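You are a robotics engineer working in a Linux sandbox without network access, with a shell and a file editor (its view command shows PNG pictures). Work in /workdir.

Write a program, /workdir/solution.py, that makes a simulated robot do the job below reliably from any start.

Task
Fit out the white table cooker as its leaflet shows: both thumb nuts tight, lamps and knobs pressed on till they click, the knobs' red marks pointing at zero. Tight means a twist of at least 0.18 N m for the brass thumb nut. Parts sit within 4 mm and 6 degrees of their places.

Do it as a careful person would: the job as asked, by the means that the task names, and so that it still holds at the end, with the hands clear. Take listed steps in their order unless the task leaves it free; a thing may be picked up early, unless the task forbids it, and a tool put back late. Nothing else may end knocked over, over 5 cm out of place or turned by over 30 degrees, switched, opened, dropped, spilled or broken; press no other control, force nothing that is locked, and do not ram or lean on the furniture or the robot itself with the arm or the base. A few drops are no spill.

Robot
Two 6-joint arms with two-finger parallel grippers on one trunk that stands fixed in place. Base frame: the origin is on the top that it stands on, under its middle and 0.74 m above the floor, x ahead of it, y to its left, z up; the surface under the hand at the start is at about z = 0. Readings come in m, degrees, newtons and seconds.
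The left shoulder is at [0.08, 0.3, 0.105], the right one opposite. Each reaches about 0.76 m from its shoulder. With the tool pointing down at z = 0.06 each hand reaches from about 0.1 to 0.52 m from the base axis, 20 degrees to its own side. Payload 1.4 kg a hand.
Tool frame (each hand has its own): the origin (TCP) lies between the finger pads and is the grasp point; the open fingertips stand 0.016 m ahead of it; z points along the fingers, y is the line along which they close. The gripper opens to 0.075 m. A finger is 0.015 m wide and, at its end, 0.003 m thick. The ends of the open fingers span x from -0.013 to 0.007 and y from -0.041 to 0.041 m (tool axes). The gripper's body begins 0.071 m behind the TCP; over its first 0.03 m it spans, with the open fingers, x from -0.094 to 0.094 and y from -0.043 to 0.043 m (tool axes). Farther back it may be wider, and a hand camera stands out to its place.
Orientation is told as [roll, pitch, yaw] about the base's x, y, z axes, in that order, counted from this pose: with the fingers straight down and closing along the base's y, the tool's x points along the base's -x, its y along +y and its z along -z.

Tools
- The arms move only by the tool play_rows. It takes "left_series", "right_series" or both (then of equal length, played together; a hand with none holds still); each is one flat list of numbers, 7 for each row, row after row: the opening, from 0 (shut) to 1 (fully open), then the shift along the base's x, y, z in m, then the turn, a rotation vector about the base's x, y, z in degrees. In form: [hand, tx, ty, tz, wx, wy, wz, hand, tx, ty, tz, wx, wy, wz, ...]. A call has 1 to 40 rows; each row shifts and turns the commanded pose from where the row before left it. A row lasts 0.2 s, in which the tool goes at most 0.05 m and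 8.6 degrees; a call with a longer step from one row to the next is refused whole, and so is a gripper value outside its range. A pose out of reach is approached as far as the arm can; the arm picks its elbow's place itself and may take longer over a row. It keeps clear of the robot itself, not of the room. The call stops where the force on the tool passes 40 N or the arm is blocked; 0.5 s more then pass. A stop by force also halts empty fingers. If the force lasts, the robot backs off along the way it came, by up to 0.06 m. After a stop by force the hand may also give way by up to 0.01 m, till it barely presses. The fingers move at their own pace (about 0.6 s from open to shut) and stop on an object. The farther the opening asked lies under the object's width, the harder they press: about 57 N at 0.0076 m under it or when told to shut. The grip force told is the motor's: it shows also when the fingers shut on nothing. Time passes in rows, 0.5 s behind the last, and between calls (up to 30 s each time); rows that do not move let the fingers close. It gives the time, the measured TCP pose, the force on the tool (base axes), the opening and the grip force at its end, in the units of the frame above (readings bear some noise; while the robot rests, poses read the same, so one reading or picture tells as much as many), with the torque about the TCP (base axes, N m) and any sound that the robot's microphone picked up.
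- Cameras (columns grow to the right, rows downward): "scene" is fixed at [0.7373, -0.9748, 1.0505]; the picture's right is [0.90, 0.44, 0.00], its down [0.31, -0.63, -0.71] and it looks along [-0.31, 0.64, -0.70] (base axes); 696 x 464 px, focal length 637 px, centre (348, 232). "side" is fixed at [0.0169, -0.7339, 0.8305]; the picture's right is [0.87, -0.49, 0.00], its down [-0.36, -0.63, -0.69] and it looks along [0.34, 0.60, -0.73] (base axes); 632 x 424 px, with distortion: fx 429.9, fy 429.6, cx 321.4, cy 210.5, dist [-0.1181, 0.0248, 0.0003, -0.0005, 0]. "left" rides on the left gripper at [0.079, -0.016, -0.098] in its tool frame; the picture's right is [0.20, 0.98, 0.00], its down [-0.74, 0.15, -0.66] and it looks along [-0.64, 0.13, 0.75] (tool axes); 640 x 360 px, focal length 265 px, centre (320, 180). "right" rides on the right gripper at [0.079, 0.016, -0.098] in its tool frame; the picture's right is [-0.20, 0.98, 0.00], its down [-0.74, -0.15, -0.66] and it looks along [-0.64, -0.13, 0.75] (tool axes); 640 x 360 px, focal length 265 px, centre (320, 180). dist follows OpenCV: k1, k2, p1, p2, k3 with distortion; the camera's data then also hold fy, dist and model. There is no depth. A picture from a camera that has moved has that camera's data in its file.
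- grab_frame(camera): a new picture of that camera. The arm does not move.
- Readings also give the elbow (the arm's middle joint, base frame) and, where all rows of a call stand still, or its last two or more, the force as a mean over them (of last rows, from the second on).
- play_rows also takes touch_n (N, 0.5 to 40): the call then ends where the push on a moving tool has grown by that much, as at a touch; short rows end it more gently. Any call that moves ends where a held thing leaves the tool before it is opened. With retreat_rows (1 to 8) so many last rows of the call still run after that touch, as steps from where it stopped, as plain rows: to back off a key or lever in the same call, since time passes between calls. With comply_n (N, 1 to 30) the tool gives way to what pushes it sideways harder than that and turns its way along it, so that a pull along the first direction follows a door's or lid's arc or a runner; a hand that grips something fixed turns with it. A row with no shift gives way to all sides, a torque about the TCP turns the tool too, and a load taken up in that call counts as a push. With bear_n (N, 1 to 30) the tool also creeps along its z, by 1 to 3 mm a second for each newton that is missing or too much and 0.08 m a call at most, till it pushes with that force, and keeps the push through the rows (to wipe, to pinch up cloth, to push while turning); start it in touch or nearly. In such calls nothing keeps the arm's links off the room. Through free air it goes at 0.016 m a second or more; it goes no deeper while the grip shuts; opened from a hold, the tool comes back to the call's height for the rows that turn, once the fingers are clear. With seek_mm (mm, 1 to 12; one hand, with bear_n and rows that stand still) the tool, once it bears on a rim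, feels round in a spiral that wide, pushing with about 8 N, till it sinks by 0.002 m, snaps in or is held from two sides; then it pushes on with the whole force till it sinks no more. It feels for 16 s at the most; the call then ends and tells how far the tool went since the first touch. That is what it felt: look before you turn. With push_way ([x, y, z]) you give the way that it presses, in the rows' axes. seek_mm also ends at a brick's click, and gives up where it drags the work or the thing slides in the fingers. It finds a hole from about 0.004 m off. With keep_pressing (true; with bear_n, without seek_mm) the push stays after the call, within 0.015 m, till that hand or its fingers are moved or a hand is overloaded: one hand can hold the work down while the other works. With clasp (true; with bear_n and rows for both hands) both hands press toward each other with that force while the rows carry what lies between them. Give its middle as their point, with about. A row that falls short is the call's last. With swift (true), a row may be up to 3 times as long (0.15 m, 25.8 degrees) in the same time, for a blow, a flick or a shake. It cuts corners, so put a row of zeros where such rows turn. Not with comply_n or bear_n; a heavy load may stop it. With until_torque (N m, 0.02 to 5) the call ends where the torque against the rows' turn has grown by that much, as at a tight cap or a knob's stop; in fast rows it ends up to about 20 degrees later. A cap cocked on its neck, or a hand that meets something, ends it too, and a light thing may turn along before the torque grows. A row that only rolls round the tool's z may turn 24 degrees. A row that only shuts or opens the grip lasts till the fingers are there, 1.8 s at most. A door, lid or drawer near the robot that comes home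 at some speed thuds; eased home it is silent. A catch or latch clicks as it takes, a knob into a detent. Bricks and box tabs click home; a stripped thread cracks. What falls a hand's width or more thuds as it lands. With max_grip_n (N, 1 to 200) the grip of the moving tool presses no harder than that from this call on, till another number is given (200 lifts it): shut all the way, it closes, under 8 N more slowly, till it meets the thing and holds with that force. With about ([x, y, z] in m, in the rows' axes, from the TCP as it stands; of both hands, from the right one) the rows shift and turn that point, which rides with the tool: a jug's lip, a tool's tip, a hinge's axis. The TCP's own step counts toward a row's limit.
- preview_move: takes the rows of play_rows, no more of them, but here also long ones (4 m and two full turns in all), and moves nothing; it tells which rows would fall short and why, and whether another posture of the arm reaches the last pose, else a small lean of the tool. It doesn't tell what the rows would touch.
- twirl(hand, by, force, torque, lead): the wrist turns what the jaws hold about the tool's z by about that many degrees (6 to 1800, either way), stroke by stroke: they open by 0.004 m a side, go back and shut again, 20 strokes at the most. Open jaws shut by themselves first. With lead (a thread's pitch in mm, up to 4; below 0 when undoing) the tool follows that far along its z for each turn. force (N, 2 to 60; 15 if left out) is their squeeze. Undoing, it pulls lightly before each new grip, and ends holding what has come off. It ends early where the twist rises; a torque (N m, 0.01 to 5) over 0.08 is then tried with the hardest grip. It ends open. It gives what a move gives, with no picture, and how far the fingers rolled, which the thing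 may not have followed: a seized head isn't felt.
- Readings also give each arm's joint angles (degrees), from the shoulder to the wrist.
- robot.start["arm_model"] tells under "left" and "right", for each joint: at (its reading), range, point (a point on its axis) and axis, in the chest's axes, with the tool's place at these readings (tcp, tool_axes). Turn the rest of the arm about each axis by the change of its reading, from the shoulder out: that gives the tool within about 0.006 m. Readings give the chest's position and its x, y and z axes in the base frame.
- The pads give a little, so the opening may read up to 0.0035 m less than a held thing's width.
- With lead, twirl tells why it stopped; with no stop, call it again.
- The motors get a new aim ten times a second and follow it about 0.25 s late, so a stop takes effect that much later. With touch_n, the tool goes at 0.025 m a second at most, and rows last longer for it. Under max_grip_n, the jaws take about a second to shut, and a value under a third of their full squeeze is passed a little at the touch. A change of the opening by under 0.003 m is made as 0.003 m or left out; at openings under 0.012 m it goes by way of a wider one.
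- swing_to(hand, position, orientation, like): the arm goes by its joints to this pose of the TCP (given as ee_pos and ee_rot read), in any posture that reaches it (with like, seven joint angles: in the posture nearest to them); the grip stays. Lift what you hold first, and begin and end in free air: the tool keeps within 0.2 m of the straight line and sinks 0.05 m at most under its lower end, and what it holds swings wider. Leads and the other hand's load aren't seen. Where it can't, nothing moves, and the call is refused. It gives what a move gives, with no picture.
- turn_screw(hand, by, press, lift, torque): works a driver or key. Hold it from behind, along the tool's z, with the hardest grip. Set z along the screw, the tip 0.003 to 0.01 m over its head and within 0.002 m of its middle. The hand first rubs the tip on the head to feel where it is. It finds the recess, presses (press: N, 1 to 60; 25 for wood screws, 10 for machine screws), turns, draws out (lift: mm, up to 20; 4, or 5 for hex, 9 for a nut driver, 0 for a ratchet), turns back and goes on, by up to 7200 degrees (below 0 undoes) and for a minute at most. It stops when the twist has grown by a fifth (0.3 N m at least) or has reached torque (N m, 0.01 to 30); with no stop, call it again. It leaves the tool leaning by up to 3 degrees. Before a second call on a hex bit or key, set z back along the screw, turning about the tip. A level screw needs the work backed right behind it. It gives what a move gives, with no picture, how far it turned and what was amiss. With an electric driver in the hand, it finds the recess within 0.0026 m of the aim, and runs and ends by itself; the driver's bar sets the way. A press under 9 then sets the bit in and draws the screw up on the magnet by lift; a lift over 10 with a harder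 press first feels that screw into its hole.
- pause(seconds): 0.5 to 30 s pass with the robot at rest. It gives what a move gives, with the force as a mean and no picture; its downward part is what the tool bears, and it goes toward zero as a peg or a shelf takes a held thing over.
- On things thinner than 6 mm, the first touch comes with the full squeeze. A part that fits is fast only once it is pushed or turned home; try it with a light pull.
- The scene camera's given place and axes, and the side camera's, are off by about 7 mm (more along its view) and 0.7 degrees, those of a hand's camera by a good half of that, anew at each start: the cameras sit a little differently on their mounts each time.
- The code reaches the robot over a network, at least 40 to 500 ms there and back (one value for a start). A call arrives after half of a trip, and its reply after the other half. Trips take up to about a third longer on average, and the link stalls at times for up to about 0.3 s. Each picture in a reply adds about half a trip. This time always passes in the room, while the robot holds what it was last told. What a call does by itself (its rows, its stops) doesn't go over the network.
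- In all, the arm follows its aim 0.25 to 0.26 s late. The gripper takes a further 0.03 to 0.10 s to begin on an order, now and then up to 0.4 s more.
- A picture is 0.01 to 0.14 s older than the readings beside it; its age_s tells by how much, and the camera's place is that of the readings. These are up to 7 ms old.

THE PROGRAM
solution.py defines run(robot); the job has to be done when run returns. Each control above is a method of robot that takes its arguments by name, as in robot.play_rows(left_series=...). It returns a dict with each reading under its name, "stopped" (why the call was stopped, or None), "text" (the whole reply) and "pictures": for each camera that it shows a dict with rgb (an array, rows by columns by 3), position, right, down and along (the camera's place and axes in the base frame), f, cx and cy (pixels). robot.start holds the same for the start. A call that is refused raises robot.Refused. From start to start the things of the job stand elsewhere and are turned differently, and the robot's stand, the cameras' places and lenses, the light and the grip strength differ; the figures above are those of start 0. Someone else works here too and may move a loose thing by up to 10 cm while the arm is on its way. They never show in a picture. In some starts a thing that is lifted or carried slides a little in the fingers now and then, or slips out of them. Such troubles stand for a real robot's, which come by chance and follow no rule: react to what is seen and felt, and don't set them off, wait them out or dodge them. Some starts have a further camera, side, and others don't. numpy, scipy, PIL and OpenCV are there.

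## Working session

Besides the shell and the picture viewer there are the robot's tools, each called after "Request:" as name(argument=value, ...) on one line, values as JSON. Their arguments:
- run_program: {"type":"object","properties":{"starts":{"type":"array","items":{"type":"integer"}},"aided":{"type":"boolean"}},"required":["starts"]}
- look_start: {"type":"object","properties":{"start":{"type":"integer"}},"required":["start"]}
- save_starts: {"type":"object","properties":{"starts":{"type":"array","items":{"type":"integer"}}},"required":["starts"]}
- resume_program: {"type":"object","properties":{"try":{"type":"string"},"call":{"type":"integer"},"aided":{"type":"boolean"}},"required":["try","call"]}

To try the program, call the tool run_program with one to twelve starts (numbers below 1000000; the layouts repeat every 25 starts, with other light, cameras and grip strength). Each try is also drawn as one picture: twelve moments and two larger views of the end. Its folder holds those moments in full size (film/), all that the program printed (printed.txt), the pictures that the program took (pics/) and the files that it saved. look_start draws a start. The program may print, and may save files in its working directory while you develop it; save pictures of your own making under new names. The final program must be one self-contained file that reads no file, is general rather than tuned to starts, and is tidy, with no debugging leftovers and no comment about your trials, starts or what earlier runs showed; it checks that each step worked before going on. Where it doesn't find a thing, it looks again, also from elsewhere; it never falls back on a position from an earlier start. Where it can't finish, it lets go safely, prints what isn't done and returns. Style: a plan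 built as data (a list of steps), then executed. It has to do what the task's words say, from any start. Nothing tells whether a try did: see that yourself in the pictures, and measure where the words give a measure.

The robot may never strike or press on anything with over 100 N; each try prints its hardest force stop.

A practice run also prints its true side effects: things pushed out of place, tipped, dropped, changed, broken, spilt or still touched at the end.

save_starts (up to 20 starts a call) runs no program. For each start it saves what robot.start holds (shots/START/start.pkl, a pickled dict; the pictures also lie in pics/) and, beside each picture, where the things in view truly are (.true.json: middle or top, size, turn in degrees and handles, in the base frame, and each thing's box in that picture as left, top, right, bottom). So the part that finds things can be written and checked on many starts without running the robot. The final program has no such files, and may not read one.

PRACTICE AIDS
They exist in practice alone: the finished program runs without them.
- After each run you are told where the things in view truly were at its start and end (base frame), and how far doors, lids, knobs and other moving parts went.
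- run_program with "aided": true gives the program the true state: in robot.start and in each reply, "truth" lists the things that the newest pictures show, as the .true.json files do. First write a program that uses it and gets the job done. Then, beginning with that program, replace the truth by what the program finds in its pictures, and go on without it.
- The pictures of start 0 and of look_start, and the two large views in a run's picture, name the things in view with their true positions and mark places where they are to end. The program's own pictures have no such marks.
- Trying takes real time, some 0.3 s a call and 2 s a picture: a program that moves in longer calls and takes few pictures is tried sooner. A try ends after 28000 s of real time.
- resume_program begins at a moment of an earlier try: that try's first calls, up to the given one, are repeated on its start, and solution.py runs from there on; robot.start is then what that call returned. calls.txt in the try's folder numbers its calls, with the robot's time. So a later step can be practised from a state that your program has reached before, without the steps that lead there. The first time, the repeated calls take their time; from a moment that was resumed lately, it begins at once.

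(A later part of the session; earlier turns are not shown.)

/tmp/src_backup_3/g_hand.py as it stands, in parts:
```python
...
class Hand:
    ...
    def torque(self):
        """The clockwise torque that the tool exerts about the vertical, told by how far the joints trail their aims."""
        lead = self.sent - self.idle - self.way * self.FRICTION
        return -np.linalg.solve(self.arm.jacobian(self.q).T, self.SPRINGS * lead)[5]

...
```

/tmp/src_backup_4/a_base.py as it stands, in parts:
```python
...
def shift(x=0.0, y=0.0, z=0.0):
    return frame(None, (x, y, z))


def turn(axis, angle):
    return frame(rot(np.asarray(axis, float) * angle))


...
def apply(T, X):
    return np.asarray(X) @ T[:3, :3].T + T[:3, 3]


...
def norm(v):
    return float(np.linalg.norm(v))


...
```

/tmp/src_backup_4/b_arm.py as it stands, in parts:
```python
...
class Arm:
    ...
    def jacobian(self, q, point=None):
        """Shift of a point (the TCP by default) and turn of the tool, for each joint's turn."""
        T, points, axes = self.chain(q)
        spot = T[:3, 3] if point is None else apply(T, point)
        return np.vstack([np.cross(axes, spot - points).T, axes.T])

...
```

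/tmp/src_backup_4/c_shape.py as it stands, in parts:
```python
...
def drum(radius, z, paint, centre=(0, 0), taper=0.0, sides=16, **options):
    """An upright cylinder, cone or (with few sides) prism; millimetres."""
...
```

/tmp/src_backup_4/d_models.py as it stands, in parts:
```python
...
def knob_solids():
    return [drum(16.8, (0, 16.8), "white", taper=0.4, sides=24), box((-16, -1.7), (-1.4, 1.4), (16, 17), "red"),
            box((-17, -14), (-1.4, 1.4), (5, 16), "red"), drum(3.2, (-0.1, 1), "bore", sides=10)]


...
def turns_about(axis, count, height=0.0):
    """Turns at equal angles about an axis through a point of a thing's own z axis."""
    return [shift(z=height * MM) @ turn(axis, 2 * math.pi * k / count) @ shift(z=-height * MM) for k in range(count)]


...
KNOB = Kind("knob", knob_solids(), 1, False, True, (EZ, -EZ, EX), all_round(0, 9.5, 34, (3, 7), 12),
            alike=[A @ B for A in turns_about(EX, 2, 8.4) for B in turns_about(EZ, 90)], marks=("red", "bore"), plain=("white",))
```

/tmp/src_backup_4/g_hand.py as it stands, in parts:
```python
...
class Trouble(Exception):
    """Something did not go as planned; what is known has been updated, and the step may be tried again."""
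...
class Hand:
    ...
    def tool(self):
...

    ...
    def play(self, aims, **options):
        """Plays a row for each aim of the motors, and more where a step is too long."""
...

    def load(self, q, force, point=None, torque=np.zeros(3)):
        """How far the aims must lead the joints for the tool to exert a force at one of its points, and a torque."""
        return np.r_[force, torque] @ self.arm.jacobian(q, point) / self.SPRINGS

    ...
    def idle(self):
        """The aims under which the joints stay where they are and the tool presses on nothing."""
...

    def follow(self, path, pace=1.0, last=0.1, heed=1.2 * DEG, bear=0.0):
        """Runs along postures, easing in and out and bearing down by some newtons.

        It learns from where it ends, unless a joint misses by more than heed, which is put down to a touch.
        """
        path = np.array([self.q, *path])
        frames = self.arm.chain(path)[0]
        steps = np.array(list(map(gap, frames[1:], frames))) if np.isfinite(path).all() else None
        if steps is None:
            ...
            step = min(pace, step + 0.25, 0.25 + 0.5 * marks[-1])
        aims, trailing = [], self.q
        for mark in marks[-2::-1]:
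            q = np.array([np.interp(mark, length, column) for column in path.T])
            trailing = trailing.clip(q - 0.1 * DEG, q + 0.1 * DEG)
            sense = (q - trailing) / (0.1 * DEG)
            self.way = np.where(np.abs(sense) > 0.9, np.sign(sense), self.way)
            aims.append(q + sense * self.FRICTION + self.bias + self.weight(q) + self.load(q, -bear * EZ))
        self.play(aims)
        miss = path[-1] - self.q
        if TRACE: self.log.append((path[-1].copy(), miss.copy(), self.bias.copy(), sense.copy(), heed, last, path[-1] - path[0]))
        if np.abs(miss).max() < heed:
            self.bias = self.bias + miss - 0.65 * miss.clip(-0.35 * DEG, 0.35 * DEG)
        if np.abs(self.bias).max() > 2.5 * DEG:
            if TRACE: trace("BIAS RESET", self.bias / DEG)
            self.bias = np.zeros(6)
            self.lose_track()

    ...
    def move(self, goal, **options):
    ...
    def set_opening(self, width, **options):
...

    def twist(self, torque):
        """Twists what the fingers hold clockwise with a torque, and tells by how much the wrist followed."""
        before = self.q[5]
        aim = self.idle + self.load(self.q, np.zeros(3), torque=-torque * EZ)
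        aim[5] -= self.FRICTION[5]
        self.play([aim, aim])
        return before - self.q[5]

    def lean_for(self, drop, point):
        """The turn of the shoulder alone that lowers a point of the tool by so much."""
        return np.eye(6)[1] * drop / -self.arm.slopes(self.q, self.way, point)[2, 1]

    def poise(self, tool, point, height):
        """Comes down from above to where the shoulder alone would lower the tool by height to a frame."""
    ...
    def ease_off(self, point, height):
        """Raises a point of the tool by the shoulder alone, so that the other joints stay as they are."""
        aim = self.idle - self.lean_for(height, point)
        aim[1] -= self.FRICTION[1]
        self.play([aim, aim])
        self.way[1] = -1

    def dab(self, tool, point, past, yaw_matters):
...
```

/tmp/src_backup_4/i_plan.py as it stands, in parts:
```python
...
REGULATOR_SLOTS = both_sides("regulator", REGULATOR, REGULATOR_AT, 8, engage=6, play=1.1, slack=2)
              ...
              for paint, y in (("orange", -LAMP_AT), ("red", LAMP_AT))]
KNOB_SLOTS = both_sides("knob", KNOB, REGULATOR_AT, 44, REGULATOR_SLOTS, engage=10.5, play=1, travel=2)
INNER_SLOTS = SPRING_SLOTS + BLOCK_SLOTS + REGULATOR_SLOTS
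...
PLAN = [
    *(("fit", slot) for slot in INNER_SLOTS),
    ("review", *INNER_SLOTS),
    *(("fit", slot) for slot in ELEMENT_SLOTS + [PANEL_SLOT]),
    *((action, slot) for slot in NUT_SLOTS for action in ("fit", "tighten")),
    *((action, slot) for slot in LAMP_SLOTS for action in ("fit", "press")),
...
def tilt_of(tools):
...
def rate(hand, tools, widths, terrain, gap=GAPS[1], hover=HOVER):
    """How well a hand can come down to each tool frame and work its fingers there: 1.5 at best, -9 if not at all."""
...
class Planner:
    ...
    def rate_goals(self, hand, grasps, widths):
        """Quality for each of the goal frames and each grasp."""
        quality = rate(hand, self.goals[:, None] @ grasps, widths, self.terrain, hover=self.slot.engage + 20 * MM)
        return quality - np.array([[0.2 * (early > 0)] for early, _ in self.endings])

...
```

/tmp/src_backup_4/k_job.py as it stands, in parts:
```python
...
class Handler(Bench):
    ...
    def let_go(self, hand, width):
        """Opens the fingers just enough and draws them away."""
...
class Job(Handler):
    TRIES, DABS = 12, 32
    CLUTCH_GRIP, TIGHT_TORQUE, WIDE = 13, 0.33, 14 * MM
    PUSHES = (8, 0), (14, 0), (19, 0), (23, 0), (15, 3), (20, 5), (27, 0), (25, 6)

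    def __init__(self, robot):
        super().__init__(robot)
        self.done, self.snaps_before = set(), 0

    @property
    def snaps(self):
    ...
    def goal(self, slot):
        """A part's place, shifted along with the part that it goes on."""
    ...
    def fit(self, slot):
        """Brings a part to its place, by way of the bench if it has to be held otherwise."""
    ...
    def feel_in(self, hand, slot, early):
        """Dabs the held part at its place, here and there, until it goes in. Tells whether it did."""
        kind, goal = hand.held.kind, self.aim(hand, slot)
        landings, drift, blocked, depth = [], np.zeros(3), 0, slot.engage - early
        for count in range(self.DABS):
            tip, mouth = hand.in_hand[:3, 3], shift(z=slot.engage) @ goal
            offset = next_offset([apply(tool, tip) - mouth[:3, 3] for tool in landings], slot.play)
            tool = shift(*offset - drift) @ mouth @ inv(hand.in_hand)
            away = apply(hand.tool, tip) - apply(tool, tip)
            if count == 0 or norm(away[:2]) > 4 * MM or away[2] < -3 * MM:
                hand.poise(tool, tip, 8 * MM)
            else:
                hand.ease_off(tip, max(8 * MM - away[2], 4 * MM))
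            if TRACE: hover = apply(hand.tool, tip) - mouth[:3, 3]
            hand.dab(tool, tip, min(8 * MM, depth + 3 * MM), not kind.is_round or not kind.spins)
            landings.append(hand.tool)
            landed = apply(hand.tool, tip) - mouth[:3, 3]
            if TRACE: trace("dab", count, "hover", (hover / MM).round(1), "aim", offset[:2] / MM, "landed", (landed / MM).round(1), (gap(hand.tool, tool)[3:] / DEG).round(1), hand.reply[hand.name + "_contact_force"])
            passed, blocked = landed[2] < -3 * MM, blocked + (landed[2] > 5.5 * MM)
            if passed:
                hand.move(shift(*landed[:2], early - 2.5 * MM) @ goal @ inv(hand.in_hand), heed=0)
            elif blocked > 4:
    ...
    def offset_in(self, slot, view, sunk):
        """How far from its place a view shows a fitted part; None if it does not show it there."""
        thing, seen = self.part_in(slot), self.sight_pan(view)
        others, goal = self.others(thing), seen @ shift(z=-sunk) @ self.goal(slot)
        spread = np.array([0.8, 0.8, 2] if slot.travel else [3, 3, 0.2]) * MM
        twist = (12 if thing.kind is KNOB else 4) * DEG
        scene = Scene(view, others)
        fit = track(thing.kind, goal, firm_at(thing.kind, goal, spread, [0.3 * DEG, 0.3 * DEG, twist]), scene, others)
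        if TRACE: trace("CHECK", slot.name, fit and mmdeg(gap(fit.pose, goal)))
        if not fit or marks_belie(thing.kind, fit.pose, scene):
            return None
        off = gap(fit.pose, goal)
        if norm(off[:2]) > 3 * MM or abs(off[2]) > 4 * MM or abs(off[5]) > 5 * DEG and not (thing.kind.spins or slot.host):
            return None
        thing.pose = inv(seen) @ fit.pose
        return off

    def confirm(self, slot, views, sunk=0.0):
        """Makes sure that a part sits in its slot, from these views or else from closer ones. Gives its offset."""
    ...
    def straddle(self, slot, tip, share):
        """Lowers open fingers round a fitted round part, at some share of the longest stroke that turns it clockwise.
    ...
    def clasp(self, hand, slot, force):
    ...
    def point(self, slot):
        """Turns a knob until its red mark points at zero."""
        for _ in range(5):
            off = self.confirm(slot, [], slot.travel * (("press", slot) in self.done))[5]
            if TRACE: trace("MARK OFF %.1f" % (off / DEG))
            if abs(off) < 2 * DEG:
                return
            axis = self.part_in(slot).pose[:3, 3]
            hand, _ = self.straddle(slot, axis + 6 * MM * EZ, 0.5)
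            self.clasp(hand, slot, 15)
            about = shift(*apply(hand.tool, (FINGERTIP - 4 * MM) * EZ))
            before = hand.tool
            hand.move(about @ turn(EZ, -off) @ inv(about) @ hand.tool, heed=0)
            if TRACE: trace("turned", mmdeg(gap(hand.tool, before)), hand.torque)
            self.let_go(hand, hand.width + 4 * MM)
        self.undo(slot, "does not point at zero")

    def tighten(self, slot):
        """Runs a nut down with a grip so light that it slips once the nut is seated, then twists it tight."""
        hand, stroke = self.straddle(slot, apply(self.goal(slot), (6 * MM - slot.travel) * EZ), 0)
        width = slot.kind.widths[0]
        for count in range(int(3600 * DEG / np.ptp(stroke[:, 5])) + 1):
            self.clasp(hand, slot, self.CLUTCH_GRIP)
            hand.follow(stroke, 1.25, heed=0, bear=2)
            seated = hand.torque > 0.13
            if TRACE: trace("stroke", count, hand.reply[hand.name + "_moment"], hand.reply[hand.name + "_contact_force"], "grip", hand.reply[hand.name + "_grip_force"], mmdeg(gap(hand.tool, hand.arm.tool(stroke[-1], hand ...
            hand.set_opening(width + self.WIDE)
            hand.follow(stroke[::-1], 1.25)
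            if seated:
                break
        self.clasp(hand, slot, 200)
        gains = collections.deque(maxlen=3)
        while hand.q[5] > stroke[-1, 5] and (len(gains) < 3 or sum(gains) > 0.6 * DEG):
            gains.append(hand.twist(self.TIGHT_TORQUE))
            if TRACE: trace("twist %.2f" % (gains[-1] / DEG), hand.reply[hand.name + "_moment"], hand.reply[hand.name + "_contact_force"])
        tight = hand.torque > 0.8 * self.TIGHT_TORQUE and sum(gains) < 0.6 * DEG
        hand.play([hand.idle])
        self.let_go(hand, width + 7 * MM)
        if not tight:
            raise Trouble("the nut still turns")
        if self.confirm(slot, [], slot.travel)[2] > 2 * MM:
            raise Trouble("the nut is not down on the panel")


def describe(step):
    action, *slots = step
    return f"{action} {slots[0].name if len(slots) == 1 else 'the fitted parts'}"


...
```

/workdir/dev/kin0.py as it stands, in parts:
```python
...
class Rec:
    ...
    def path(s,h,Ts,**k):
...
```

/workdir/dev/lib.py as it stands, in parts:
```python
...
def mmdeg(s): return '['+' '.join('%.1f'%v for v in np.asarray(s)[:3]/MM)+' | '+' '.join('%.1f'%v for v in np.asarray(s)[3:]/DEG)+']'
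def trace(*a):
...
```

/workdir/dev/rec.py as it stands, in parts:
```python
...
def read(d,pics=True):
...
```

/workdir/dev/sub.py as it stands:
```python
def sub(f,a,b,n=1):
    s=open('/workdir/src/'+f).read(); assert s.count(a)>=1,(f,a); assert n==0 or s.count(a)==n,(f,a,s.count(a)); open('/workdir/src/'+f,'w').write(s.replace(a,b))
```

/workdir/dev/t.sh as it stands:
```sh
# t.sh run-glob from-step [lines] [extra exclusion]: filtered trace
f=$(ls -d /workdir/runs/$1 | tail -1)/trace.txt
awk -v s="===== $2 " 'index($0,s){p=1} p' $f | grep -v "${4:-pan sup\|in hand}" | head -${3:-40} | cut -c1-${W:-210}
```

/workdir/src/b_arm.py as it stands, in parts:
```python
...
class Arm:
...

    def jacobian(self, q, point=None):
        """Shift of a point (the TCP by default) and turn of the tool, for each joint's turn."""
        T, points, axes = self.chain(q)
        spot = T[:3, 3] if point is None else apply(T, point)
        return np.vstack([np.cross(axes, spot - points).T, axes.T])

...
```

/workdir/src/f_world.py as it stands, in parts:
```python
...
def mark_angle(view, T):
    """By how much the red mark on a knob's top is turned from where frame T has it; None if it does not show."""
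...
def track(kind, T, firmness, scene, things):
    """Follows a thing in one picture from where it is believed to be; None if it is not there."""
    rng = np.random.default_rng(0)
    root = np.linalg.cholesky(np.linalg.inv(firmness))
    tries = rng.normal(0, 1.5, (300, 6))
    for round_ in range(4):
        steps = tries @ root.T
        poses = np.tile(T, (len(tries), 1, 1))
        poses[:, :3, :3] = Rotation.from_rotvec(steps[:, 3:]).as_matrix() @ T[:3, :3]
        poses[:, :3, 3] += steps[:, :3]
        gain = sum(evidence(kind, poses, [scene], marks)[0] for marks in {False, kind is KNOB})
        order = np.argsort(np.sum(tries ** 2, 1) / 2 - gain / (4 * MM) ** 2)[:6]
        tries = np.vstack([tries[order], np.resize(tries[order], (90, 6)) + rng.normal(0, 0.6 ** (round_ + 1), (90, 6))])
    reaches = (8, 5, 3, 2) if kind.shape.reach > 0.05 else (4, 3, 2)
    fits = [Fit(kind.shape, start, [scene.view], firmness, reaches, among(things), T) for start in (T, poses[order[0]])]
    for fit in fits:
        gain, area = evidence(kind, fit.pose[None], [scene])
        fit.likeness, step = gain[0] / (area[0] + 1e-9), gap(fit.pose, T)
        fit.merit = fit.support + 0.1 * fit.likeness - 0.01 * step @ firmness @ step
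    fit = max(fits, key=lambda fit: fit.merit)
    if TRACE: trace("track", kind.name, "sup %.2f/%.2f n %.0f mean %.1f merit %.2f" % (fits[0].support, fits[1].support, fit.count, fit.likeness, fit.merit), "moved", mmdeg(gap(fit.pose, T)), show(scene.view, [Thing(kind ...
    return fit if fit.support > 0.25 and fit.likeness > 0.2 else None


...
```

```bash
cd /workdir; export OMP_NUM_THREADS=1; python3 - <<'E'
import sys; sys.path.insert(0,'dev')
from sub import sub
sub('d_models.py','''    return [drum(16.8, (0, 16.8), "white", taper=0.4, sides=24), box((-16, -1.7), (-1.4, 1.4), (16, 17), "red"),
            box((-17, -14), (-1.4, 1.4), (5, 16), "red"), drum(3.2, (-0.1, 1), "bore", sides=10)]''',
'''    return [drum(16.9, (0, 16.2), "white", taper=0.4, sides=24), box((-16, -1.7), (-1.45, 1.45), (17.3, 17.5), "red"),
            box((-17.1, -14), (-1.45, 1.45), (4, 15.8), "red"), drum(3.2, (-0.1, 1), "bore", sides=10)]''')
sub('d_models.py','turns_about(EX, 2, 8.4)','turns_about(EX, 2, 8.1)')
sub('i_plan.py','REGULATOR_AT, 44, REGULATOR_SLOTS, engage=10.5, play=1, travel=2)','REGULATOR_AT, 44.8, REGULATOR_SLOTS, engage=9.7, play=1, travel=1.3)')
sub('i_plan.py','for action in ("fit", "tighten")','for action in ("fit", "run_down", "tighten")')
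sub('i_plan.py','''        quality = rate(hand, self.goals[:, None] @ grasps, widths, self.terrain, hover=self.slot.engage + 20 * MM)
''','''        tools = self.goals[:, None] @ grasps
        quality = rate(hand, tools, widths, self.terrain, hover=self.slot.engage + 20 * MM)
        quality -= 0.9 * (tilt_of(tools) / (45 * DEG)) ** 2 * (self.slot.travel > 0)
''')
sub('f_world.py','''    return fit if fit.support > 0.25 and fit.likeness > 0.2 else None''',
'''    return fit if fit.support > 0.25 and fit.likeness > 0.2 or fit.support > 0.7 and fit.count > 40 else None''')
sub('g_hand.py','''heed=1.2 * DEG, bear=0.0):''','''heed=1.2 * DEG, bear=0.0, **options):''')
sub('g_hand.py','''        self.play(aims)
        miss''','''        self.play(aims, **options)
        miss''')
sub('g_hand.py','''        """Raises a point of the tool by the shoulder alone, so that the other joints stay as they are."""
        aim = self.idle - self.lean_for(height, point)
        aim[1] -= self.FRICTION[1]
        self.play([aim, aim])
        self.way[1] = -1
''','''        """Raises a point of the tool to a height by the shoulder alone, so that the other joints stay as they are."""
        aim = self.idle - np.eye(6)[1] * self.FRICTION
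        for _ in range(4):
            short = height - apply(self.tool, point)[2]
            if short < 3 * MM:
                break
            aim = aim - self.lean_for(short, point)
            self.play([aim, aim])
            self.way[1] = -1
''')
sub('k_job.py','''            if count == 0 or norm(away[:2]) > 4 * MM or away[2] < -3 * MM:
                hand.poise(tool, tip, 8 * MM)
            else:
                hand.ease_off(tip, max(8 * MM - away[2], 4 * MM))
''','''            if count == 0 or norm(away[:2]) > 4 * MM or away[2] < -3 * MM or norm(gap(hand.tool, tool)[3:5]) > 2 * DEG:
                hand.poise(tool, tip, 8 * MM)
            hand.ease_off(tip, mouth[2, 3] + max(8 * MM, away[2] + 5 * MM * (0 < count and away[2] < 7 * MM)))
''')
sub('k_job.py','''        off = gap(fit.pose, goal)
''','''        angle = mark_angle(view, fit.pose) if thing.kind is KNOB else 0.0
        if angle is None:
            return None
        fit.pose = fit.pose @ turn(EZ, angle)
        off = gap(fit.pose, goal)
''')
s=open('src/k_job.py').read()
a=s.index('    def tighten(self, slot):');b=s.index('def describe(step)')
s=s[:a]+'''    def run_down(self, slot):
        """Spins a nut down its stud, with a grip so light that it slips once the nut is seated."""
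        hand, stroke = self.straddle(slot, apply(self.goal(slot), (6 * MM - slot.travel) * EZ), 0)
        width = slot.kind.widths[0]
        for count in range(int(3600 * DEG / np.ptp(stroke[:, 5])) + 1):
            self.clasp(hand, slot, self.CLUTCH_GRIP)
            try:
                hand.follow(stroke, 1.25, heed=0, bear=2, until_torque=self.SEATED_TORQUE)
            except Trouble as stop:
                if TRACE: trace("STOP", stop, hand.reply[hand.name + "_moment"], hand.width)
                break
            if TRACE: trace("stroke", count, hand.reply[hand.name + "_moment"], hand.reply[hand.name + "_contact_force"], "grip", hand.reply[hand.name + "_grip_force"], mmdeg(gap(hand.tool, hand.arm.tool(stroke[-1], hand.way))))
            hand.set_opening(width + self.WIDE)
            hand.follow(stroke[::-1], 1.25)
        self.let_go(hand, width + 7 * MM)

    def tighten(self, slot):
        """Twists a seated nut with a hard grip until it turns no farther."""
        hand, stroke = self.straddle(slot, apply(self.goal(slot), (6 * MM - slot.travel) * EZ), 0.2)
        self.clasp(hand, slot, 200)
        gains = []
        while sum(gains) < 60 * DEG and (len(gains) < 3 or sum(gains[-3:]) > 0.6 * DEG):
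            gains.append(hand.twist(self.TIGHT_TORQUE))
            if TRACE: trace("twist %.2f" % (gains[-1] / DEG), hand.reply[hand.name + "_moment"], hand.reply[hand.name + "_contact_force"])
        tight = hand.torque > 0.8 * self.TIGHT_TORQUE and sum(gains[-3:]) < 0.6 * DEG
        hand.play([hand.idle])
        self.let_go(hand, slot.kind.widths[0] + 7 * MM)
        if not tight:
            self.done.discard(("run_down", slot))
            raise Trouble("the nut still turns")
        if self.confirm(slot, [], slot.travel)[2] > 2 * MM:
            raise Trouble("the nut is not down on the panel")


'''+s[b:]
s=s.replace('CLUTCH_GRIP, TIGHT_TORQUE, WIDE = 13, 0.33, 14 * MM','CLUTCH_GRIP, SEATED_TORQUE, TIGHT_TORQUE, WIDE = 13, 0.12, 0.33, 14 * MM')
s=s.replace('''    return f"{action} {slots''','''    return f"{action.replace('_', ' ')} {slots''')
open('src/k_job.py','w').write(s)
E
sed -n '/def feel_in/,/def offset_in/p' src/k_job.py | head -20
echo '{"cap":900,"steps":{"88":[13,14,15,16]},"extra":"dev/x2.py","resume":"runs/017_start88/ck_15.pkl"}' > dev/cfg.json; python3 -c "
import sys; sys.path.insert(0,'dev')
from lib import *
print([(i,describe(s)) for i,s in enumerate(PLAN)][13:])"
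```

```text
    def feel_in(self, hand, slot, early):
        """Dabs the held part at its place, here and there, until it goes in. Tells whether it did."""
        kind, goal = hand.held.kind, self.aim(hand, slot)
        landings, drift, blocked, depth = [], np.zeros(3), 0, slot.engage - early
        for count in range(self.DABS):
            tip, mouth = hand.in_hand[:3, 3], shift(z=slot.engage) @ goal
            offset = next_offset([apply(tool, tip) - mouth[:3, 3] for tool in landings], slot.play)
            tool = shift(*offset - drift) @ mouth @ inv(hand.in_hand)
            away = apply(hand.tool, tip) - apply(tool, tip)
            if count == 0 or norm(away[:2]) > 4 * MM or away[2] < -3 * MM or norm(gap(hand.tool, tool)[3:5]) > 2 * DEG:
                hand.poise(tool, tip, 8 * MM)
            hand.ease_off(tip, mouth[2, 3] + max(8 * MM, away[2] + 5 * MM * (0 < count and away[2] < 7 * MM)))
            if TRACE: hover = apply(hand.tool, tip) - mouth[:3, 3]
            hand.dab(tool, tip, min(8 * MM, depth + 3 * MM), not kind.is_round or not kind.spins)
            landings.append(hand.tool)
            landed = apply(hand.tool, tip) - mouth[:3, 3]
            if TRACE: trace("dab", count, "hover", (hover / MM).round(1), "aim", offset[:2] / MM, "landed", (landed / MM).round(1), (gap(hand.tool, tool)[3:] / DEG).round(1), hand.reply[hand.name + "_contact_force"])
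            passed, blocked = landed[2] < -3 * MM, blocked + (landed[2] > 5.5 * MM)
            if passed:
                hand.move(shift(*landed[:2], early - 2.5 * MM) @ goal @ inv(hand.in_hand), heed=0)
[(13, 'fit control panel'), (14, 'fit right thumb nut'), (15, 'run down right thumb nut'), (16, 'tighten right thumb nut'), (17, 'fit left thumb nut'), (18, 'run down left thumb nut'), (19, 'tighten left thumb nut'), (20, 'fit orange lamp'), (21, 'press orange lamp'), (22, 'fit red lamp'), (23, 'press red lamp'), (24, 'fit right knob'), (25, 'press right knob'), (26, 'point right knob'), (27, 'fit left knob'), (28, 'press left knob'), (29, 'point left knob'), (30, 'review the fitted parts')]
```

```bash
cd /workdir; python3 - <<'E'
import sys; sys.path.insert(0,'dev')
from sub import sub
sub('k_job.py','''                hand.poise(tool, tip, 8 * MM)
            hand.ease_off(tip, mouth[2, 3] + max(8 * MM, away[2] + 5 * MM * (0 < count and away[2] < 7 * MM)))
''','''                hand.poise(tool, tip, 8 * MM)
                away[2] = 0
            hand.ease_off(tip, mouth[2, 3] + max(8 * MM, away[2] + 5 * MM))
''')
E
```

```text
(no output)
```

Request:
resume_program(try="017_start88", call=110)

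```text
start 88: the program ran to its end; ended at 852 s after 350 calls; force stops 0; side effects: none; picture: runs/018_start88/film.png
truly, at the start (base frame, m): table cooker pan middle [0.326, -0.01, 0.027], turned 90.0 degrees; support spring middle [0.417, -0.335, 0.018], turned 95.0 degrees; support spring middle [0.439, -0.224, 0.007], turned 175.0 degrees; support spring middle [0.355, -0.353, 0.018], turned -75.0 degrees; cooker element middle [0.229, -0.345, 0.023], turned 180.0 degrees; energy regulator middle [0.449, 0.402, 0.032], turned 90.0 degrees; support spring middle [0.366, -0.315, 0.018], turned 17.0 degrees; support spring middle [0.445, -0.385, 0.018], turned -160.0 degrees; support spring middle [0.486, -0.295, 0.01], turned -72.0 degrees; cooker element middle [0.229, 0.33, 0.023], turned 180.0 degrees; energy regulator middle [0.449, 0.328, 0.032], turned 90.0 degrees; porcelain terminal block middle [0.464, 0.275, 0.018], turned -166.0 degrees; suppressor capacitor middle [0.482, 0.215, 0.011], turned 0.0 degrees; control panel middle [0.131, -0.01, 0.026], turned 90.0 degrees; brass thumb nut middle [0.359, 0.244, 0.015], turned -90.0 degrees; control knob middle [0.396, 0.345, 0.017], turned -83.0 degrees
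truly, at the end (base frame, m): table cooker pan middle [0.326, -0.01, 0.027], turned 90.0 degrees; support spring middle [0.417, -0.335, 0.018], turned 95.0 degrees; support spring middle [0.439, -0.224, 0.007], turned 175.0 degrees; support spring middle [0.355, -0.353, 0.018], turned -75.0 degrees; cooker element middle [0.229, -0.345, 0.023], turned 180.0 degrees; energy regulator middle [0.449, 0.402, 0.032], turned 90.0 degrees; support spring middle [0.366, -0.315, 0.018], turned 17.0 degrees; support spring middle [0.445, -0.385, 0.018], turned -160.0 degrees; support spring middle [0.486, -0.295, 0.01], turned -72.0 degrees; cooker element middle [0.229, 0.33, 0.023], turned -180.0 degrees; energy regulator middle [0.449, 0.328, 0.032], turned 90.0 degrees; porcelain terminal block middle [0.464, 0.275, 0.018], turned -166.0 degrees; suppressor capacitor middle [0.482, 0.215, 0.011], turned 0.0 degrees; control panel middle [0.432, -0.009, 0.038], turned 90.0 degrees; brass thumb nut middle [0.432, -0.176, 0.046], turned 102.0 degrees; control knob middle [0.396, 0.345, 0.017], turned -83.0 degrees
tighten right thumb nut: the nut still turns
tighten right thumb nut: the nut still turns
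tighten right thumb nut: the nut still turns
tighten right thumb nut: the nut still turns
tighten right thumb nut: the nut still turns
tighten right thumb nut: the nut still turns
tighten right thumb nut: the nut still turns
tighten right thumb nut: the nut still turns
tighten right thumb nut: the nut still turns
tighten right thumb nut: the nut still turns
tighten right thumb nut: the nut still turns
tighten right thumb nut: the nut still turns
open [15, 16]
calls 460 sim 852 real 1055 cpu 9
```

```bash
cd /workdir; W=240 sh dev/t.sh 018_start88 15 75 "pan sup\|in hand"
```

```text
 110 ===== 15 run down right thumb nut try 1 t 241 real 0
 113 straddle right 245 tilt 0 [0.1 0.2 3.2 | 0.0 -0.5 0.1]
 115 stroke 0 [0.06, -0.05, 0.04] [0.8, -0.1, 1.9] grip 13.2 [-0.5 1.8 -0.4 | 0.2 0.4 0.5]
 119 stroke 1 [-0.02, -0.07, -0.01] [1.1, 1.5, 2.4] grip 12.2 [0.3 3.8 -0.6 | 0.8 0.2 0.6]
 123 stroke 2 [-0.09, -0.03, 0.03] [1.7, -0.2, 1.7] grip 8.0 [-0.3 2.5 -1.6 | 0.6 0.3 0.6]
 127 stroke 3 [-0.03, 0.11, 0.01] [2.3, 0.5, 1.1] grip 13.6 [0.2 3.3 -1.6 | 0.6 0.1 0.2]
 131 stroke 4 [0.01, 0.0, 0.03] [0.8, 0.2, 2.4] grip 12.4 [-0.5 2.4 -1.5 | 0.6 0.5 0.2]
 135 stroke 5 [-0.01, -0.09, 0.05] [1.1, 0.1, 2.1] grip 14.4 [-0.3 2.8 -1.7 | 0.7 0.5 0.4]
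 139 stroke 6 [-0.02, -0.08, 0.03] [1.3, -0.3, 0.9] grip 9.1 [-0.3 2.5 -1.9 | 0.7 0.7 0.5]
 143 stroke 7 [0.03, -0.03, 0.01] [1.3, -0.4, 2.5] grip 9.1 [-0.7 2.2 -1.2 | 0.6 0.4 0.3]
 147 stroke 8 [0.0, 0.12, 0.02] [3.0, 1.6, 0.8] grip 13.8 [-0.8 2.6 -1.9 | 0.6 0.3 0.5]
 151 STOP the right arm was stopped: stopped in row 7 (right hand): the torque grew by the amount asked; the commanded pose is now the measured one [-0.02, 0.0, -0.03] 0.0238
 153 ===== 16 tighten right thumb nut try 1 t 446 real 336
 157 straddle right 245 tilt 0 [-2.6 2.2 0.1 | 0.1 0.2 0.6]
 159 twist 0.58 [-0.07, 0.05, 0.15] [0.5, 0.5, 0.2]
 160 twist 0.49 [-0.04, 0.24, 0.15] [1.4, 0.2, 0.5]
 161 twist 0.57 [-0.02, 0.24, 0.12] [1.8, 0.7, 0.5]
 162 twist 0.41 [-0.07, 0.27, 0.15] [1.2, -0.9, 0.5]
 163 twist 0.57 [0.08, 0.46, 0.14] [1.6, 0.5, 0.7]
 164 twist 0.35 [-0.07, 0.25, 0.17] [0.5, 0.5, 0.9]
 165 twist 0.37 [-0.03, 0.23, 0.18] [2.0, 0.6, 0.8]
 166 twist 0.39 [-0.05, 0.29, 0.14] [1.7, -0.5, 0.9]
 167 twist 0.31 [0.01, 0.29, 0.16] [1.6, 0.0, 0.3]
 168 twist 0.20 [-0.03, 0.19, 0.14] [1.0, -0.4, -0.5]
 169 twist 0.37 [0.04, 0.36, 0.17] [1.5, -1.0, 0.3]
 170 twist 0.38 [-0.02, 0.23, 0.15] [1.4, -0.6, 0.7]
 171 twist 0.26 [-0.01, 0.36, 0.18] [1.5, 0.6, 0.5]
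 172 twist 0.21 [-0.01, 0.33, 0.15] [1.7, -0.3, 0.2]
 173 twist 0.23 [-0.05, 0.19, 0.18] [1.1, 0.2, 0.8]
 174 twist 0.20 [0.03, 0.31, 0.15] [1.1, 0.1, 1.2]
 175 twist 0.16 [-0.03, 0.29, 0.13] [0.1, -0.2, 0.2]
 178 TROUBLE the nut still turns 
 178 ===== 15 run down right thumb nut try 2 t 475 real 392
 181 straddle right 245 tilt 0 [-0.5 -0.2 0.2 | 0.2 0.1 -0.0]
 183 STOP the right arm was stopped: stopped in row 3 (right hand): the torque grew by the amount asked; the commanded pose is now the measured one [0.03, -0.03, -0.02] 0.0241
 185 ===== 16 tighten right thumb nut try 2 t 486 real 409
 189 straddle right 245 tilt 0 [0.1 -0.2 -0.5 | -0.0 0.2 -0.2]
 191 twist 0.50 [0.12, 0.2, 0.14] [1.6, -0.5, 0.7]
 192 twist 0.29 [-0.07, 0.2, 0.22] [1.1, -0.7, -0.3]
 193 twist 0.29 [0.0, 0.05, 0.16] [1.3, 0.6, 0.2]
 194 twist 0.37 [0.03, 0.28, 0.15] [2.1, -0.4, 0.1]
 195 twist 0.29 [0.15, 0.27, 0.2] [1.8, -0.2, 0.4]
 196 twist 0.21 [0.08, 0.21, 0.15] [1.4, 0.1, 0.4]
 197 twist 0.26 [0.04, 0.25, 0.16] [1.4, 0.7, 0.8]
 198 twist 0.20 [0.0, 0.26, 0.17] [0.7, 0.3, 0.2]
 199 twist 0.21 [0.0, 0.28, 0.21] [1.9, -0.5, 0.8]
 200 twist 0.20 [0.02, 0.27, 0.17] [1.3, -0.9, 1.2]
 201 twist 0.27 [0.01, 0.22, 0.23] [2.7, -0.1, 0.2]
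 202 twist 0.20 [-0.01, 0.25, 0.17] [1.5, 0.0, 0.5]
 203 twist 0.28 [-0.07, 0.39, 0.14] [1.3, 0.4, 0.6]
 204 twist 0.22 [-0.03, 0.11, 0.14] [0.9, 0.1, 1.4]
 205 twist 0.28 [0.09, 0.37, 0.17] [2.1, -0.1, -0.2]
 206 twist 0.17 [0.04, 0.1, 0.17] [1.1, 0.0, 0.3]
 207 twist 0.31 [0.03, 0.17, 0.18] [0.8, -0.9, -0.1]
 208 twist 0.10 [0.04, 0.17, 0.12] [1.8, -0.8, 0.4]
 211 TROUBLE the nut still turns 
 211 ===== 15 run down right thumb nut try 3 t 517 real 477
 214 straddle right 245 tilt 0 [-0.7 0.6 -0.7 | 0.0 0.0 -0.0]
 216 STOP the right arm was stopped: stopped in row 4 (right hand): the torque grew by the amount asked; the commanded pose is now the measured one [0.07, -0.06, 0.03] 0.0241
 218 ===== 16 tighten right thumb nut try 3 t 528 real 494
 223 straddle right 245 tilt 0 [0.2 -1.0 -0.9 | -0.0 0.0 -0.1]
 225 twist 1.33 [0.04, -0.01, 0.05] [0.2, 0.5, 0.1]
 226 twist 0.76 [0.06, 0.03, 0.14] [0.6, -0.1, -0.9]
 227 twist 0.57 [-0.13, 0.21, 0.1] [0.5, 0.8, 0.4]
 228 twist 0.40 [-0.13, 0.22, 0.14] [1.5, -0.6, 0.5]
 229 twist 0.33 [-0.08, 0.28, 0.14] [1.4, 0.6, -0.4]
 230 twist 0.20 [-0.14, 0.31, 0.15] [1.6, 0.5, 1.1]
 231 twist 0.21 [-0.08, 0.11, 0.18] [0.3, 0.2, -0.6]
 232 twist 0.29 [-0.04, 0.26, 0.2] [1.5, 0.1, -1.0]
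 233 twist 0.16 [-0.15, 0.21, 0.19] [1.5, 0.3, -0.1]
 234 twist 0.21 [-0.12, 0.2, 0.19] [1.2, -0.2, -0.2]
 235 twist 0.20 [-0.13, 0.28, 0.19] [2.1, 0.2, 1.0]
 238 TROUBLE the nut still turns 
 238 ===== 15 run down right thumb nut try 4 t 553 real 544
 241 straddle right 245 tilt 0 [0.7 0.3 2.4 | 0.2 -0.1 0.1]
```

```bash
cd /workdir; cat > dev/x2.py <<'E'
slot=NUT_SLOTS[0]
hand,stroke=job.straddle(slot,apply(job.goal(slot),(6*MM-slot.travel)*EZ),0.2);job.clasp(hand,slot,200)
q0=hand.q[5];aim=hand.idle.copy()
for k in range(12):
    aim[5]-=1.0*DEG;aim[0]-=.06*DEG
    hand.play([aim]*4);trace('RAMP lead %.2f turned %.2f'%((hand.q[5]+hand.bias[5]-aim[5])/DEG,(q0-hand.q[5])/DEG),hand.reply[hand.name+'_moment'],hand.reply[hand.name+'_contact_force'],hand.width,hand.reply[hand.name+'_grip_force'])
    if hand.torque>.4: break
for k in range(3):
    hand.play([aim]*10);trace('HOLD lead %.2f turned %.2f'%((hand.q[5]+hand.bias[5]-aim[5])/DEG,(q0-hand.q[5])/DEG),hand.reply[hand.name+'_moment'])
trace(hand.reply['text'])
hand.play([hand.idle]*3);trace('BACK turned %.2f'%((q0-hand.q[5])/DEG),hand.reply[hand.name+'_moment'])
job.let_go(hand,.033)
E
echo '{"cap":900,"steps":{"88":[]},"extra":"dev/x2.py","resume":"runs/018_start88/ck_16.pkl"}' > dev/cfg.json; grep -n "^ *15[0-9]\b" runs/018_start88/calls.txt | cut -c1-150; head -3 runs/018_start88/calls.txt | cut -c1-150
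```

```text
150:150 440.0 s play_rows
151:151 443.0 s play_rows
152:152 444.1 s play_rows
153:153 445.5 s play_rows
154:154 446.7 s swing_to
155:155 448.2 s play_rows
156:156 448.5 s grab_frame
157:157 450.1 s play_rows
158:158 451.3 s play_rows
159:159 452.5 s play_rows
1 1.0 s swing_to
2 3.0 s play_rows
3 4.0 s swing_to
```

Request:
resume_program(try="018_start88", call=153)

```text
start 88: the program ran to its end; ended at 487 s after 24 calls; force stops 0; side effects: none; picture: runs/019_start88/film.png
truly, at the start (base frame, m): table cooker pan middle [0.326, -0.01, 0.027], turned 90.0 degrees; support spring middle [0.417, -0.335, 0.018], turned 95.0 degrees; support spring middle [0.439, -0.224, 0.007], turned 175.0 degrees; support spring middle [0.355, -0.353, 0.018], turned -75.0 degrees; cooker element middle [0.229, -0.345, 0.023], turned 180.0 degrees; energy regulator middle [0.449, 0.402, 0.032], turned 90.0 degrees; support spring middle [0.366, -0.315, 0.018], turned 17.0 degrees; support spring middle [0.445, -0.385, 0.018], turned -160.0 degrees; support spring middle [0.486, -0.295, 0.01], turned -72.0 degrees; cooker element middle [0.229, 0.33, 0.023], turned 180.0 degrees; energy regulator middle [0.449, 0.328, 0.032], turned 90.0 degrees; porcelain terminal block middle [0.464, 0.275, 0.018], turned -166.0 degrees; suppressor capacitor middle [0.482, 0.215, 0.011], turned 0.0 degrees; control panel middle [0.131, -0.01, 0.026], turned 90.0 degrees; brass thumb nut middle [0.359, 0.244, 0.015], turned -90.0 degrees; control knob middle [0.396, 0.345, 0.017], turned -83.0 degrees
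truly, at the end (base frame, m): table cooker pan middle [0.326, -0.01, 0.027], turned 90.0 degrees; support spring middle [0.417, -0.335, 0.018], turned 95.0 degrees; support spring middle [0.439, -0.224, 0.007], turned 175.0 degrees; support spring middle [0.355, -0.353, 0.018], turned -75.0 degrees; cooker element middle [0.229, -0.345, 0.023], turned 180.0 degrees; energy regulator middle [0.449, 0.402, 0.032], turned 90.0 degrees; support spring middle [0.366, -0.315, 0.018], turned 17.0 degrees; support spring middle [0.445, -0.385, 0.018], turned -160.0 degrees; support spring middle [0.486, -0.295, 0.01], turned -72.0 degrees; cooker element middle [0.229, 0.33, 0.023], turned -180.0 degrees; energy regulator middle [0.449, 0.328, 0.032], turned 90.0 degrees; porcelain terminal block middle [0.464, 0.275, 0.018], turned -166.0 degrees; suppressor capacitor middle [0.482, 0.215, 0.011], turned 0.0 degrees; control panel middle [0.432, -0.009, 0.038], turned 90.0 degrees; brass thumb nut middle [0.432, -0.176, 0.046], turned 113.0 degrees; control knob middle [0.396, 0.345, 0.017], turned -83.0 degrees
open []
calls 177 sim 487 real 80 cpu 3
```

```bash
cd /workdir; cut -c1-900 runs/019_start88/trace.txt
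```

```text
 156 pan sup 0.91 n 399 [1.7 -1.0 0.3 | 0.1 -0.2 -0.2]
 157 straddle right 245 tilt 0 [-1.7 2.3 0.8 | 0.3 0.1 0.5]
 159 RAMP lead 0.91 turned 0.09 [0.0, -0.04, 0.07] [1.0, -0.6, 0.2] 0.024 54.6
 160 RAMP lead 1.53 turned 0.47 [-0.03, 0.22, 0.09] [1.5, -0.2, -0.2] 0.024 54.4
 161 RAMP lead 1.49 turned 1.51 [0.04, 0.32, 0.14] [2.5, -0.8, 1.0] 0.024 54.0
 162 RAMP lead 2.06 turned 1.94 [0.02, 0.33, 0.12] [1.9, -0.1, -0.4] 0.024 54.1
 163 RAMP lead 1.92 turned 3.08 [-0.01, 0.31, 0.19] [1.5, -1.4, -0.2] 0.024 53.8
 164 RAMP lead 2.09 turned 3.91 [-0.04, 0.34, 0.17] [1.6, -0.1, 0.1] 0.0238 54.0
 165 RAMP lead 2.30 turned 4.70 [-0.03, 0.34, 0.17] [2.8, 0.5, 1.9] 0.0238 54.0
 166 RAMP lead 2.33 turned 5.67 [-0.03, 0.29, 0.18] [1.4, -0.3, -1.3] 0.0238 53.5
 167 RAMP lead 2.39 turned 6.61 [0.04, 0.38, 0.17] [1.4, -0.2, -1.4] 0.0238 53.8
 168 RAMP lead 2.45 turned 7.55 [0.0, 0.3, 0.19] [2.7, 0.8, -0.5] 0.0238 53.9
 169 RAMP lead 2.64 turned 8.36 [0.05, 0.34, 0.25] [2.1, -0.8, -0.2] 0.0238 53.8
 170 RAMP lead 2.61 turned 9.39 [-0.01, 0.31, 0.23] [1.7, -0.8, -1.5] 0.0238 54.1
 171 HOLD lead 2.03 turned 9.97 [0.02, 0.29, 0.15]
 172 HOLD lead 1.73 turned 10.27 [0.03, 0.24, 0.17]
 173 HOLD lead 1.66 turned 10.34 [0.05, 0.26, 0.12]
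 173 t: 478.6
left_ee_pos: [0.3164, 0.3945, 0.1495]
left_ee_rot: [-0.3, -2.0, 20.7]
left_contact_force: [-0.5, 0.9, 0.8]
left_mean force: [0.12, -0.12, -0.08]
left_moment: [-0.02, 0.02, 0.02]
left_grip_width: 0.0
left_grip_force: 41.9
left_joint angles: [-20.5, 8.3, 0.0, 89.9, 79.9, 89.7, 0.2]
left_elbow: [0.1142, 0.32, 0.3659]
right_ee_pos: [0.4325, -0.1703, 0.064]
right_ee_rot: [-4.3, -1.0, 84.4]
right_contact_force: [1.0, -0.3, -1.3]
right_mean force: [1.46, -0.11, -1.3]
right_moment: [0.05, 0.26, 0.12]
right_grip_width: 0.0238
right_grip_force: 53.5
right_joint angles: [25.3, 28.8, 0.0, 82.2, 64.8, 91.4, -59.1]
right_elbow: [0.1929, -0.237, 0.3361]
right joints allow a turn about the tool's z of: [180.0, -60.0]
chest position: [-0.0001, -0.0001, 0.1049]
chest axes: [[1.0, 0.0, 0.0], [0.0, 1.0, 0.0], [0.0, 0.0, 1.0]]
 174 BACK turned 10.39 [0.02, 0.26, 0.09]
 177 ===== end
```

```bash
cd /workdir; cat > dev/x2.py <<'E'
slot=NUT_SLOTS[0]
hand,stroke=job.straddle(slot,apply(job.goal(slot),(6*MM-slot.travel)*EZ),0.2);job.clasp(hand,slot,200)
q0=hand.q[5];aim=hand.idle.copy()
for k in range(20):
    aim[5]=hand.idle[5]-5*DEG;aim[0]=hand.idle[0]-.25*DEG
    hand.play([aim]*4);trace('RAMP lead %.2f turned %.2f'%((hand.q[5]+hand.bias[5]-aim[5])/DEG,(q0-hand.q[5])/DEG),hand.reply[hand.name+'_moment'],hand.reply[hand.name+'_contact_force'],hand.width,hand.reply[hand.name+'_grip_force'],(hand.q/DEG).round(2))
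hand.play([hand.idle]*3);trace('BACK turned %.2f'%((q0-hand.q[5])/DEG),hand.reply[hand.name+'_moment'])
job.let_go(hand,.033)
E
```

```text
(no output)
```

Request:
resume_program(try="018_start88", call=153)

```text
start 88: the program ran to its end; ended at 491 s after 29 calls; force stops 0; side effects: none; picture: runs/020_start88/film.png
truly, at the start (base frame, m): table cooker pan middle [0.326, -0.01, 0.027], turned 90.0 degrees; support spring middle [0.417, -0.335, 0.018], turned 95.0 degrees; support spring middle [0.439, -0.224, 0.007], turned 175.0 degrees; support spring middle [0.355, -0.353, 0.018], turned -75.0 degrees; cooker element middle [0.229, -0.345, 0.023], turned 180.0 degrees; energy regulator middle [0.449, 0.402, 0.032], turned 90.0 degrees; support spring middle [0.366, -0.315, 0.018], turned 17.0 degrees; support spring middle [0.445, -0.385, 0.018], turned -160.0 degrees; support spring middle [0.486, -0.295, 0.01], turned -72.0 degrees; cooker element middle [0.229, 0.33, 0.023], turned 180.0 degrees; energy regulator middle [0.449, 0.328, 0.032], turned 90.0 degrees; porcelain terminal block middle [0.464, 0.275, 0.018], turned -166.0 degrees; suppressor capacitor middle [0.482, 0.215, 0.011], turned 0.0 degrees; control panel middle [0.131, -0.01, 0.026], turned 90.0 degrees; brass thumb nut middle [0.359, 0.244, 0.015], turned -90.0 degrees; control knob middle [0.396, 0.345, 0.017], turned -83.0 degrees
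truly, at the end (base frame, m): table cooker pan middle [0.326, -0.01, 0.027], turned 90.0 degrees; support spring middle [0.417, -0.335, 0.018], turned 95.0 degrees; support spring middle [0.439, -0.224, 0.007], turned 175.0 degrees; support spring middle [0.355, -0.353, 0.018], turned -75.0 degrees; cooker element middle [0.229, -0.345, 0.023], turned 180.0 degrees; energy regulator middle [0.449, 0.402, 0.032], turned 90.0 degrees; support spring middle [0.366, -0.315, 0.018], turned 17.0 degrees; support spring middle [0.445, -0.385, 0.018], turned -160.0 degrees; support spring middle [0.486, -0.295, 0.01], turned -72.0 degrees; cooker element middle [0.229, 0.33, 0.023], turned -180.0 degrees; energy regulator middle [0.449, 0.328, 0.032], turned 90.0 degrees; porcelain terminal block middle [0.464, 0.275, 0.018], turned -166.0 degrees; suppressor capacitor middle [0.482, 0.215, 0.011], turned 0.0 degrees; control panel middle [0.432, -0.009, 0.038], turned 90.0 degrees; brass thumb nut middle [0.432, -0.176, 0.046], turned 95.0 degrees; control knob middle [0.396, 0.345, 0.017], turned -83.0 degrees
open []
calls 182 sim 491 real 92 cpu 3
```

```bash
cd /workdir; cut -c1-900 runs/020_start88/trace.txt
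```

```text
 156 pan sup 0.91 n 399 [1.8 -1.1 0.2 | 0.1 -0.2 -0.2]
 157 straddle right 245 tilt 0 [-2.1 2.3 0.6 | 0.3 0.1 0.5]
 159 RAMP lead 1.88 turned 3.12 [-0.04, 0.29, 0.16] [1.4, -0.1, 1.5] 0.024 54.4 [ 25.71  28.65  -7.38 -24.7   -1.39  66.43]
 160 RAMP lead 2.40 turned 5.72 [-0.06, 0.36, 0.18] [2.2, -0.5, -0.7] 0.024 54.4 [ 25.6   28.64  -7.36 -25.04  -1.41  63.83]
 161 RAMP lead 2.64 turned 8.08 [0.06, 0.43, 0.23] [3.1, -0.9, 0.3] 0.024 54.0 [ 25.45  28.61  -7.38 -25.4   -1.35  61.47]
 162 RAMP lead 3.05 turned 10.03 [-0.01, 0.46, 0.26] [3.6, 0.3, 0.5] 0.024 54.3 [ 25.29  28.63  -7.43 -25.5   -1.37  59.53]
 163 RAMP lead 3.21 turned 11.81 [-0.07, 0.36, 0.32] [3.2, 0.0, 0.4] 0.024 53.5 [ 25.16  28.63  -7.48 -25.73  -1.36  57.74]
 164 RAMP lead 3.36 turned 13.46 [0.06, 0.51, 0.27] [3.8, 0.0, 1.2] 0.024 53.9 [ 25.1   28.63  -7.48 -25.98  -1.43  56.1 ]
 165 RAMP lead 3.46 turned 14.99 [0.05, 0.43, 0.32] [3.4, -0.5, 0.6] 0.024 53.9 [ 25.03  28.65  -7.5  -26.12  -1.46  54.56]
 166 RAMP lead 3.66 turned 16.33 [0.1, 0.45, 0.34] [3.9, -1.1, 0.3] 0.024 54.3 [ 24.96  28.61  -7.49 -26.31  -1.39  53.22]
 167 RAMP lead 3.60 turned 17.73 [0.1, 0.48, 0.41] [3.6, 0.0, -1.4] 0.024 53.7 [ 24.86  28.67  -7.52 -26.45  -1.5   51.82]
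 168 RAMP lead 3.83 turned 18.90 [0.07, 0.44, 0.39] [3.9, -0.4, -0.9] 0.024 53.6 [ 24.82  28.66  -7.57 -26.56  -1.52  50.65]
 169 RAMP lead 4.00 turned 19.90 [0.1, 0.43, 0.4] [3.6, -0.1, 1.0] 0.024 54.3 [ 24.7   28.56  -7.44 -26.85  -1.45  49.65]
 170 RAMP lead 4.10 turned 20.80 [0.11, 0.41, 0.4] [3.8, -0.9, 0.4] 0.024 54.2 [ 24.7   28.56  -7.47 -26.93  -1.53  48.75]
 171 RAMP lead 4.21 turned 21.59 [0.11, 0.5, 0.4] [3.9, 0.0, -0.4] 0.024 54.0 [ 24.58  28.66  -7.6  -26.88  -1.47  47.96]
 172 RAMP lead 4.27 turned 22.32 [0.12, 0.47, 0.41] [3.4, -0.4, 0.0] 0.024 53.8 [ 24.5   28.56  -7.5  -27.06  -1.46  47.23]
 173 RAMP lead 4.15 turned 23.16 [-0.08, 0.11, 0.45] [2.1, -0.5, -1.2] 0.024 54.3 [ 24.44  28.63  -7.64 -27.04  -1.48  46.39]
 174 RAMP lead 4.30 turned 23.86 [0.09, 0.4, 0.47] [3.2, -0.9, 0.3] 0.024 54.0 [ 24.44  28.58  -7.58 -27.18  -1.55  45.69]
 175 RAMP lead 4.25 turned 24.61 [0.03, 0.45, 0.46] [3.9, -0.8, 0.7] 0.024 54.7 [ 24.38  28.64  -7.67 -27.19  -1.56  44.94]
 176 RAMP lead 4.41 turned 25.20 [0.08, 0.44, 0.47] [4.0, -0.5, 0.4] 0.024 54.0 [ 24.37  28.57  -7.57 -27.34  -1.63  44.35]
 177 RAMP lead 4.34 turned 25.85 [-0.05, 0.16, 0.46] [4.0, 0.4, -2.7] 0.024 54.3 [ 24.32  28.58  -7.58 -27.4   -1.63  43.7 ]
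 178 RAMP lead 4.36 turned 26.49 [-0.07, 0.13, 0.5] [2.5, -0.4, -1.6] 0.024 54.2 [ 24.26  28.61  -7.61 -27.45  -1.63  43.06]
 179 BACK turned 26.39 [0.02, 0.0, 0.13]
 182 ===== end
```

```bash
cd /workdir; python3 - <<'E'
import sys; sys.path.insert(0,'dev')
from sub import sub
s=open('src/g_hand.py').read()
a=s.index('    def twist(self, torque):');b=s.index('    def lean_for(')
s=s[:a]+'''    def twist(self, start, angle):
        """Turns the tool to an angle from a frame, about the upright between its fingertips."""
        about = shift(*apply(start, (FINGERTIP - 4 * MM) * EZ))
        self.move(about @ turn(EZ, angle) @ inv(about) @ start, heed=0)

'''+s[b:]
s=s.replace('''point=None, torque=np.zeros(3)):
        """How far the aims must lead the joints for the tool to exert a force at one of its points, and a torque."""
        return np.r_[force, torque] @ self.arm.jacobian(q, point) / self.SPRINGS''','''point=None):
        """How far the aims must lead the joints for the tool to exert a force at one of its points."""
        return force @ self.arm.jacobian(q, point)[:3] / self.SPRINGS''')
open('src/g_hand.py','w').write(s)
sub('k_job.py','''            about = shift(*apply(hand.tool, (FINGERTIP - 4 * MM) * EZ))
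            before = hand.tool
            hand.move(about @ turn(EZ, -off) @ inv(about) @ hand.tool, heed=0)
''','''            if TRACE: before = hand.tool
            hand.twist(hand.tool, -off)
''')
E
cat > dev/x2.py <<'E'
slot=NUT_SLOTS[0]
hand,stroke=job.straddle(slot,apply(job.goal(slot),(6*MM-slot.travel)*EZ),0.2);job.clasp(hand,slot,200)
start=hand.tool
for k in range(1,30):
    hand.twist(start,-k*4*DEG);trace('RAMP aim %d'%(4*k),mmdeg(gap(hand.tool,start)),hand.reply[hand.name+'_moment'],hand.reply[hand.name+'_contact_force'],hand.width,hand.reply[hand.name+'_grip_force'])
    if hand.reply.get('heard') or hand.width<.02: break
hand.play([hand.idle]*3);trace('BACK',mmdeg(gap(hand.tool,start)),hand.reply[hand.name+'_moment'])
job.let_go(hand,.033)
E
```

```text
(no output)
```

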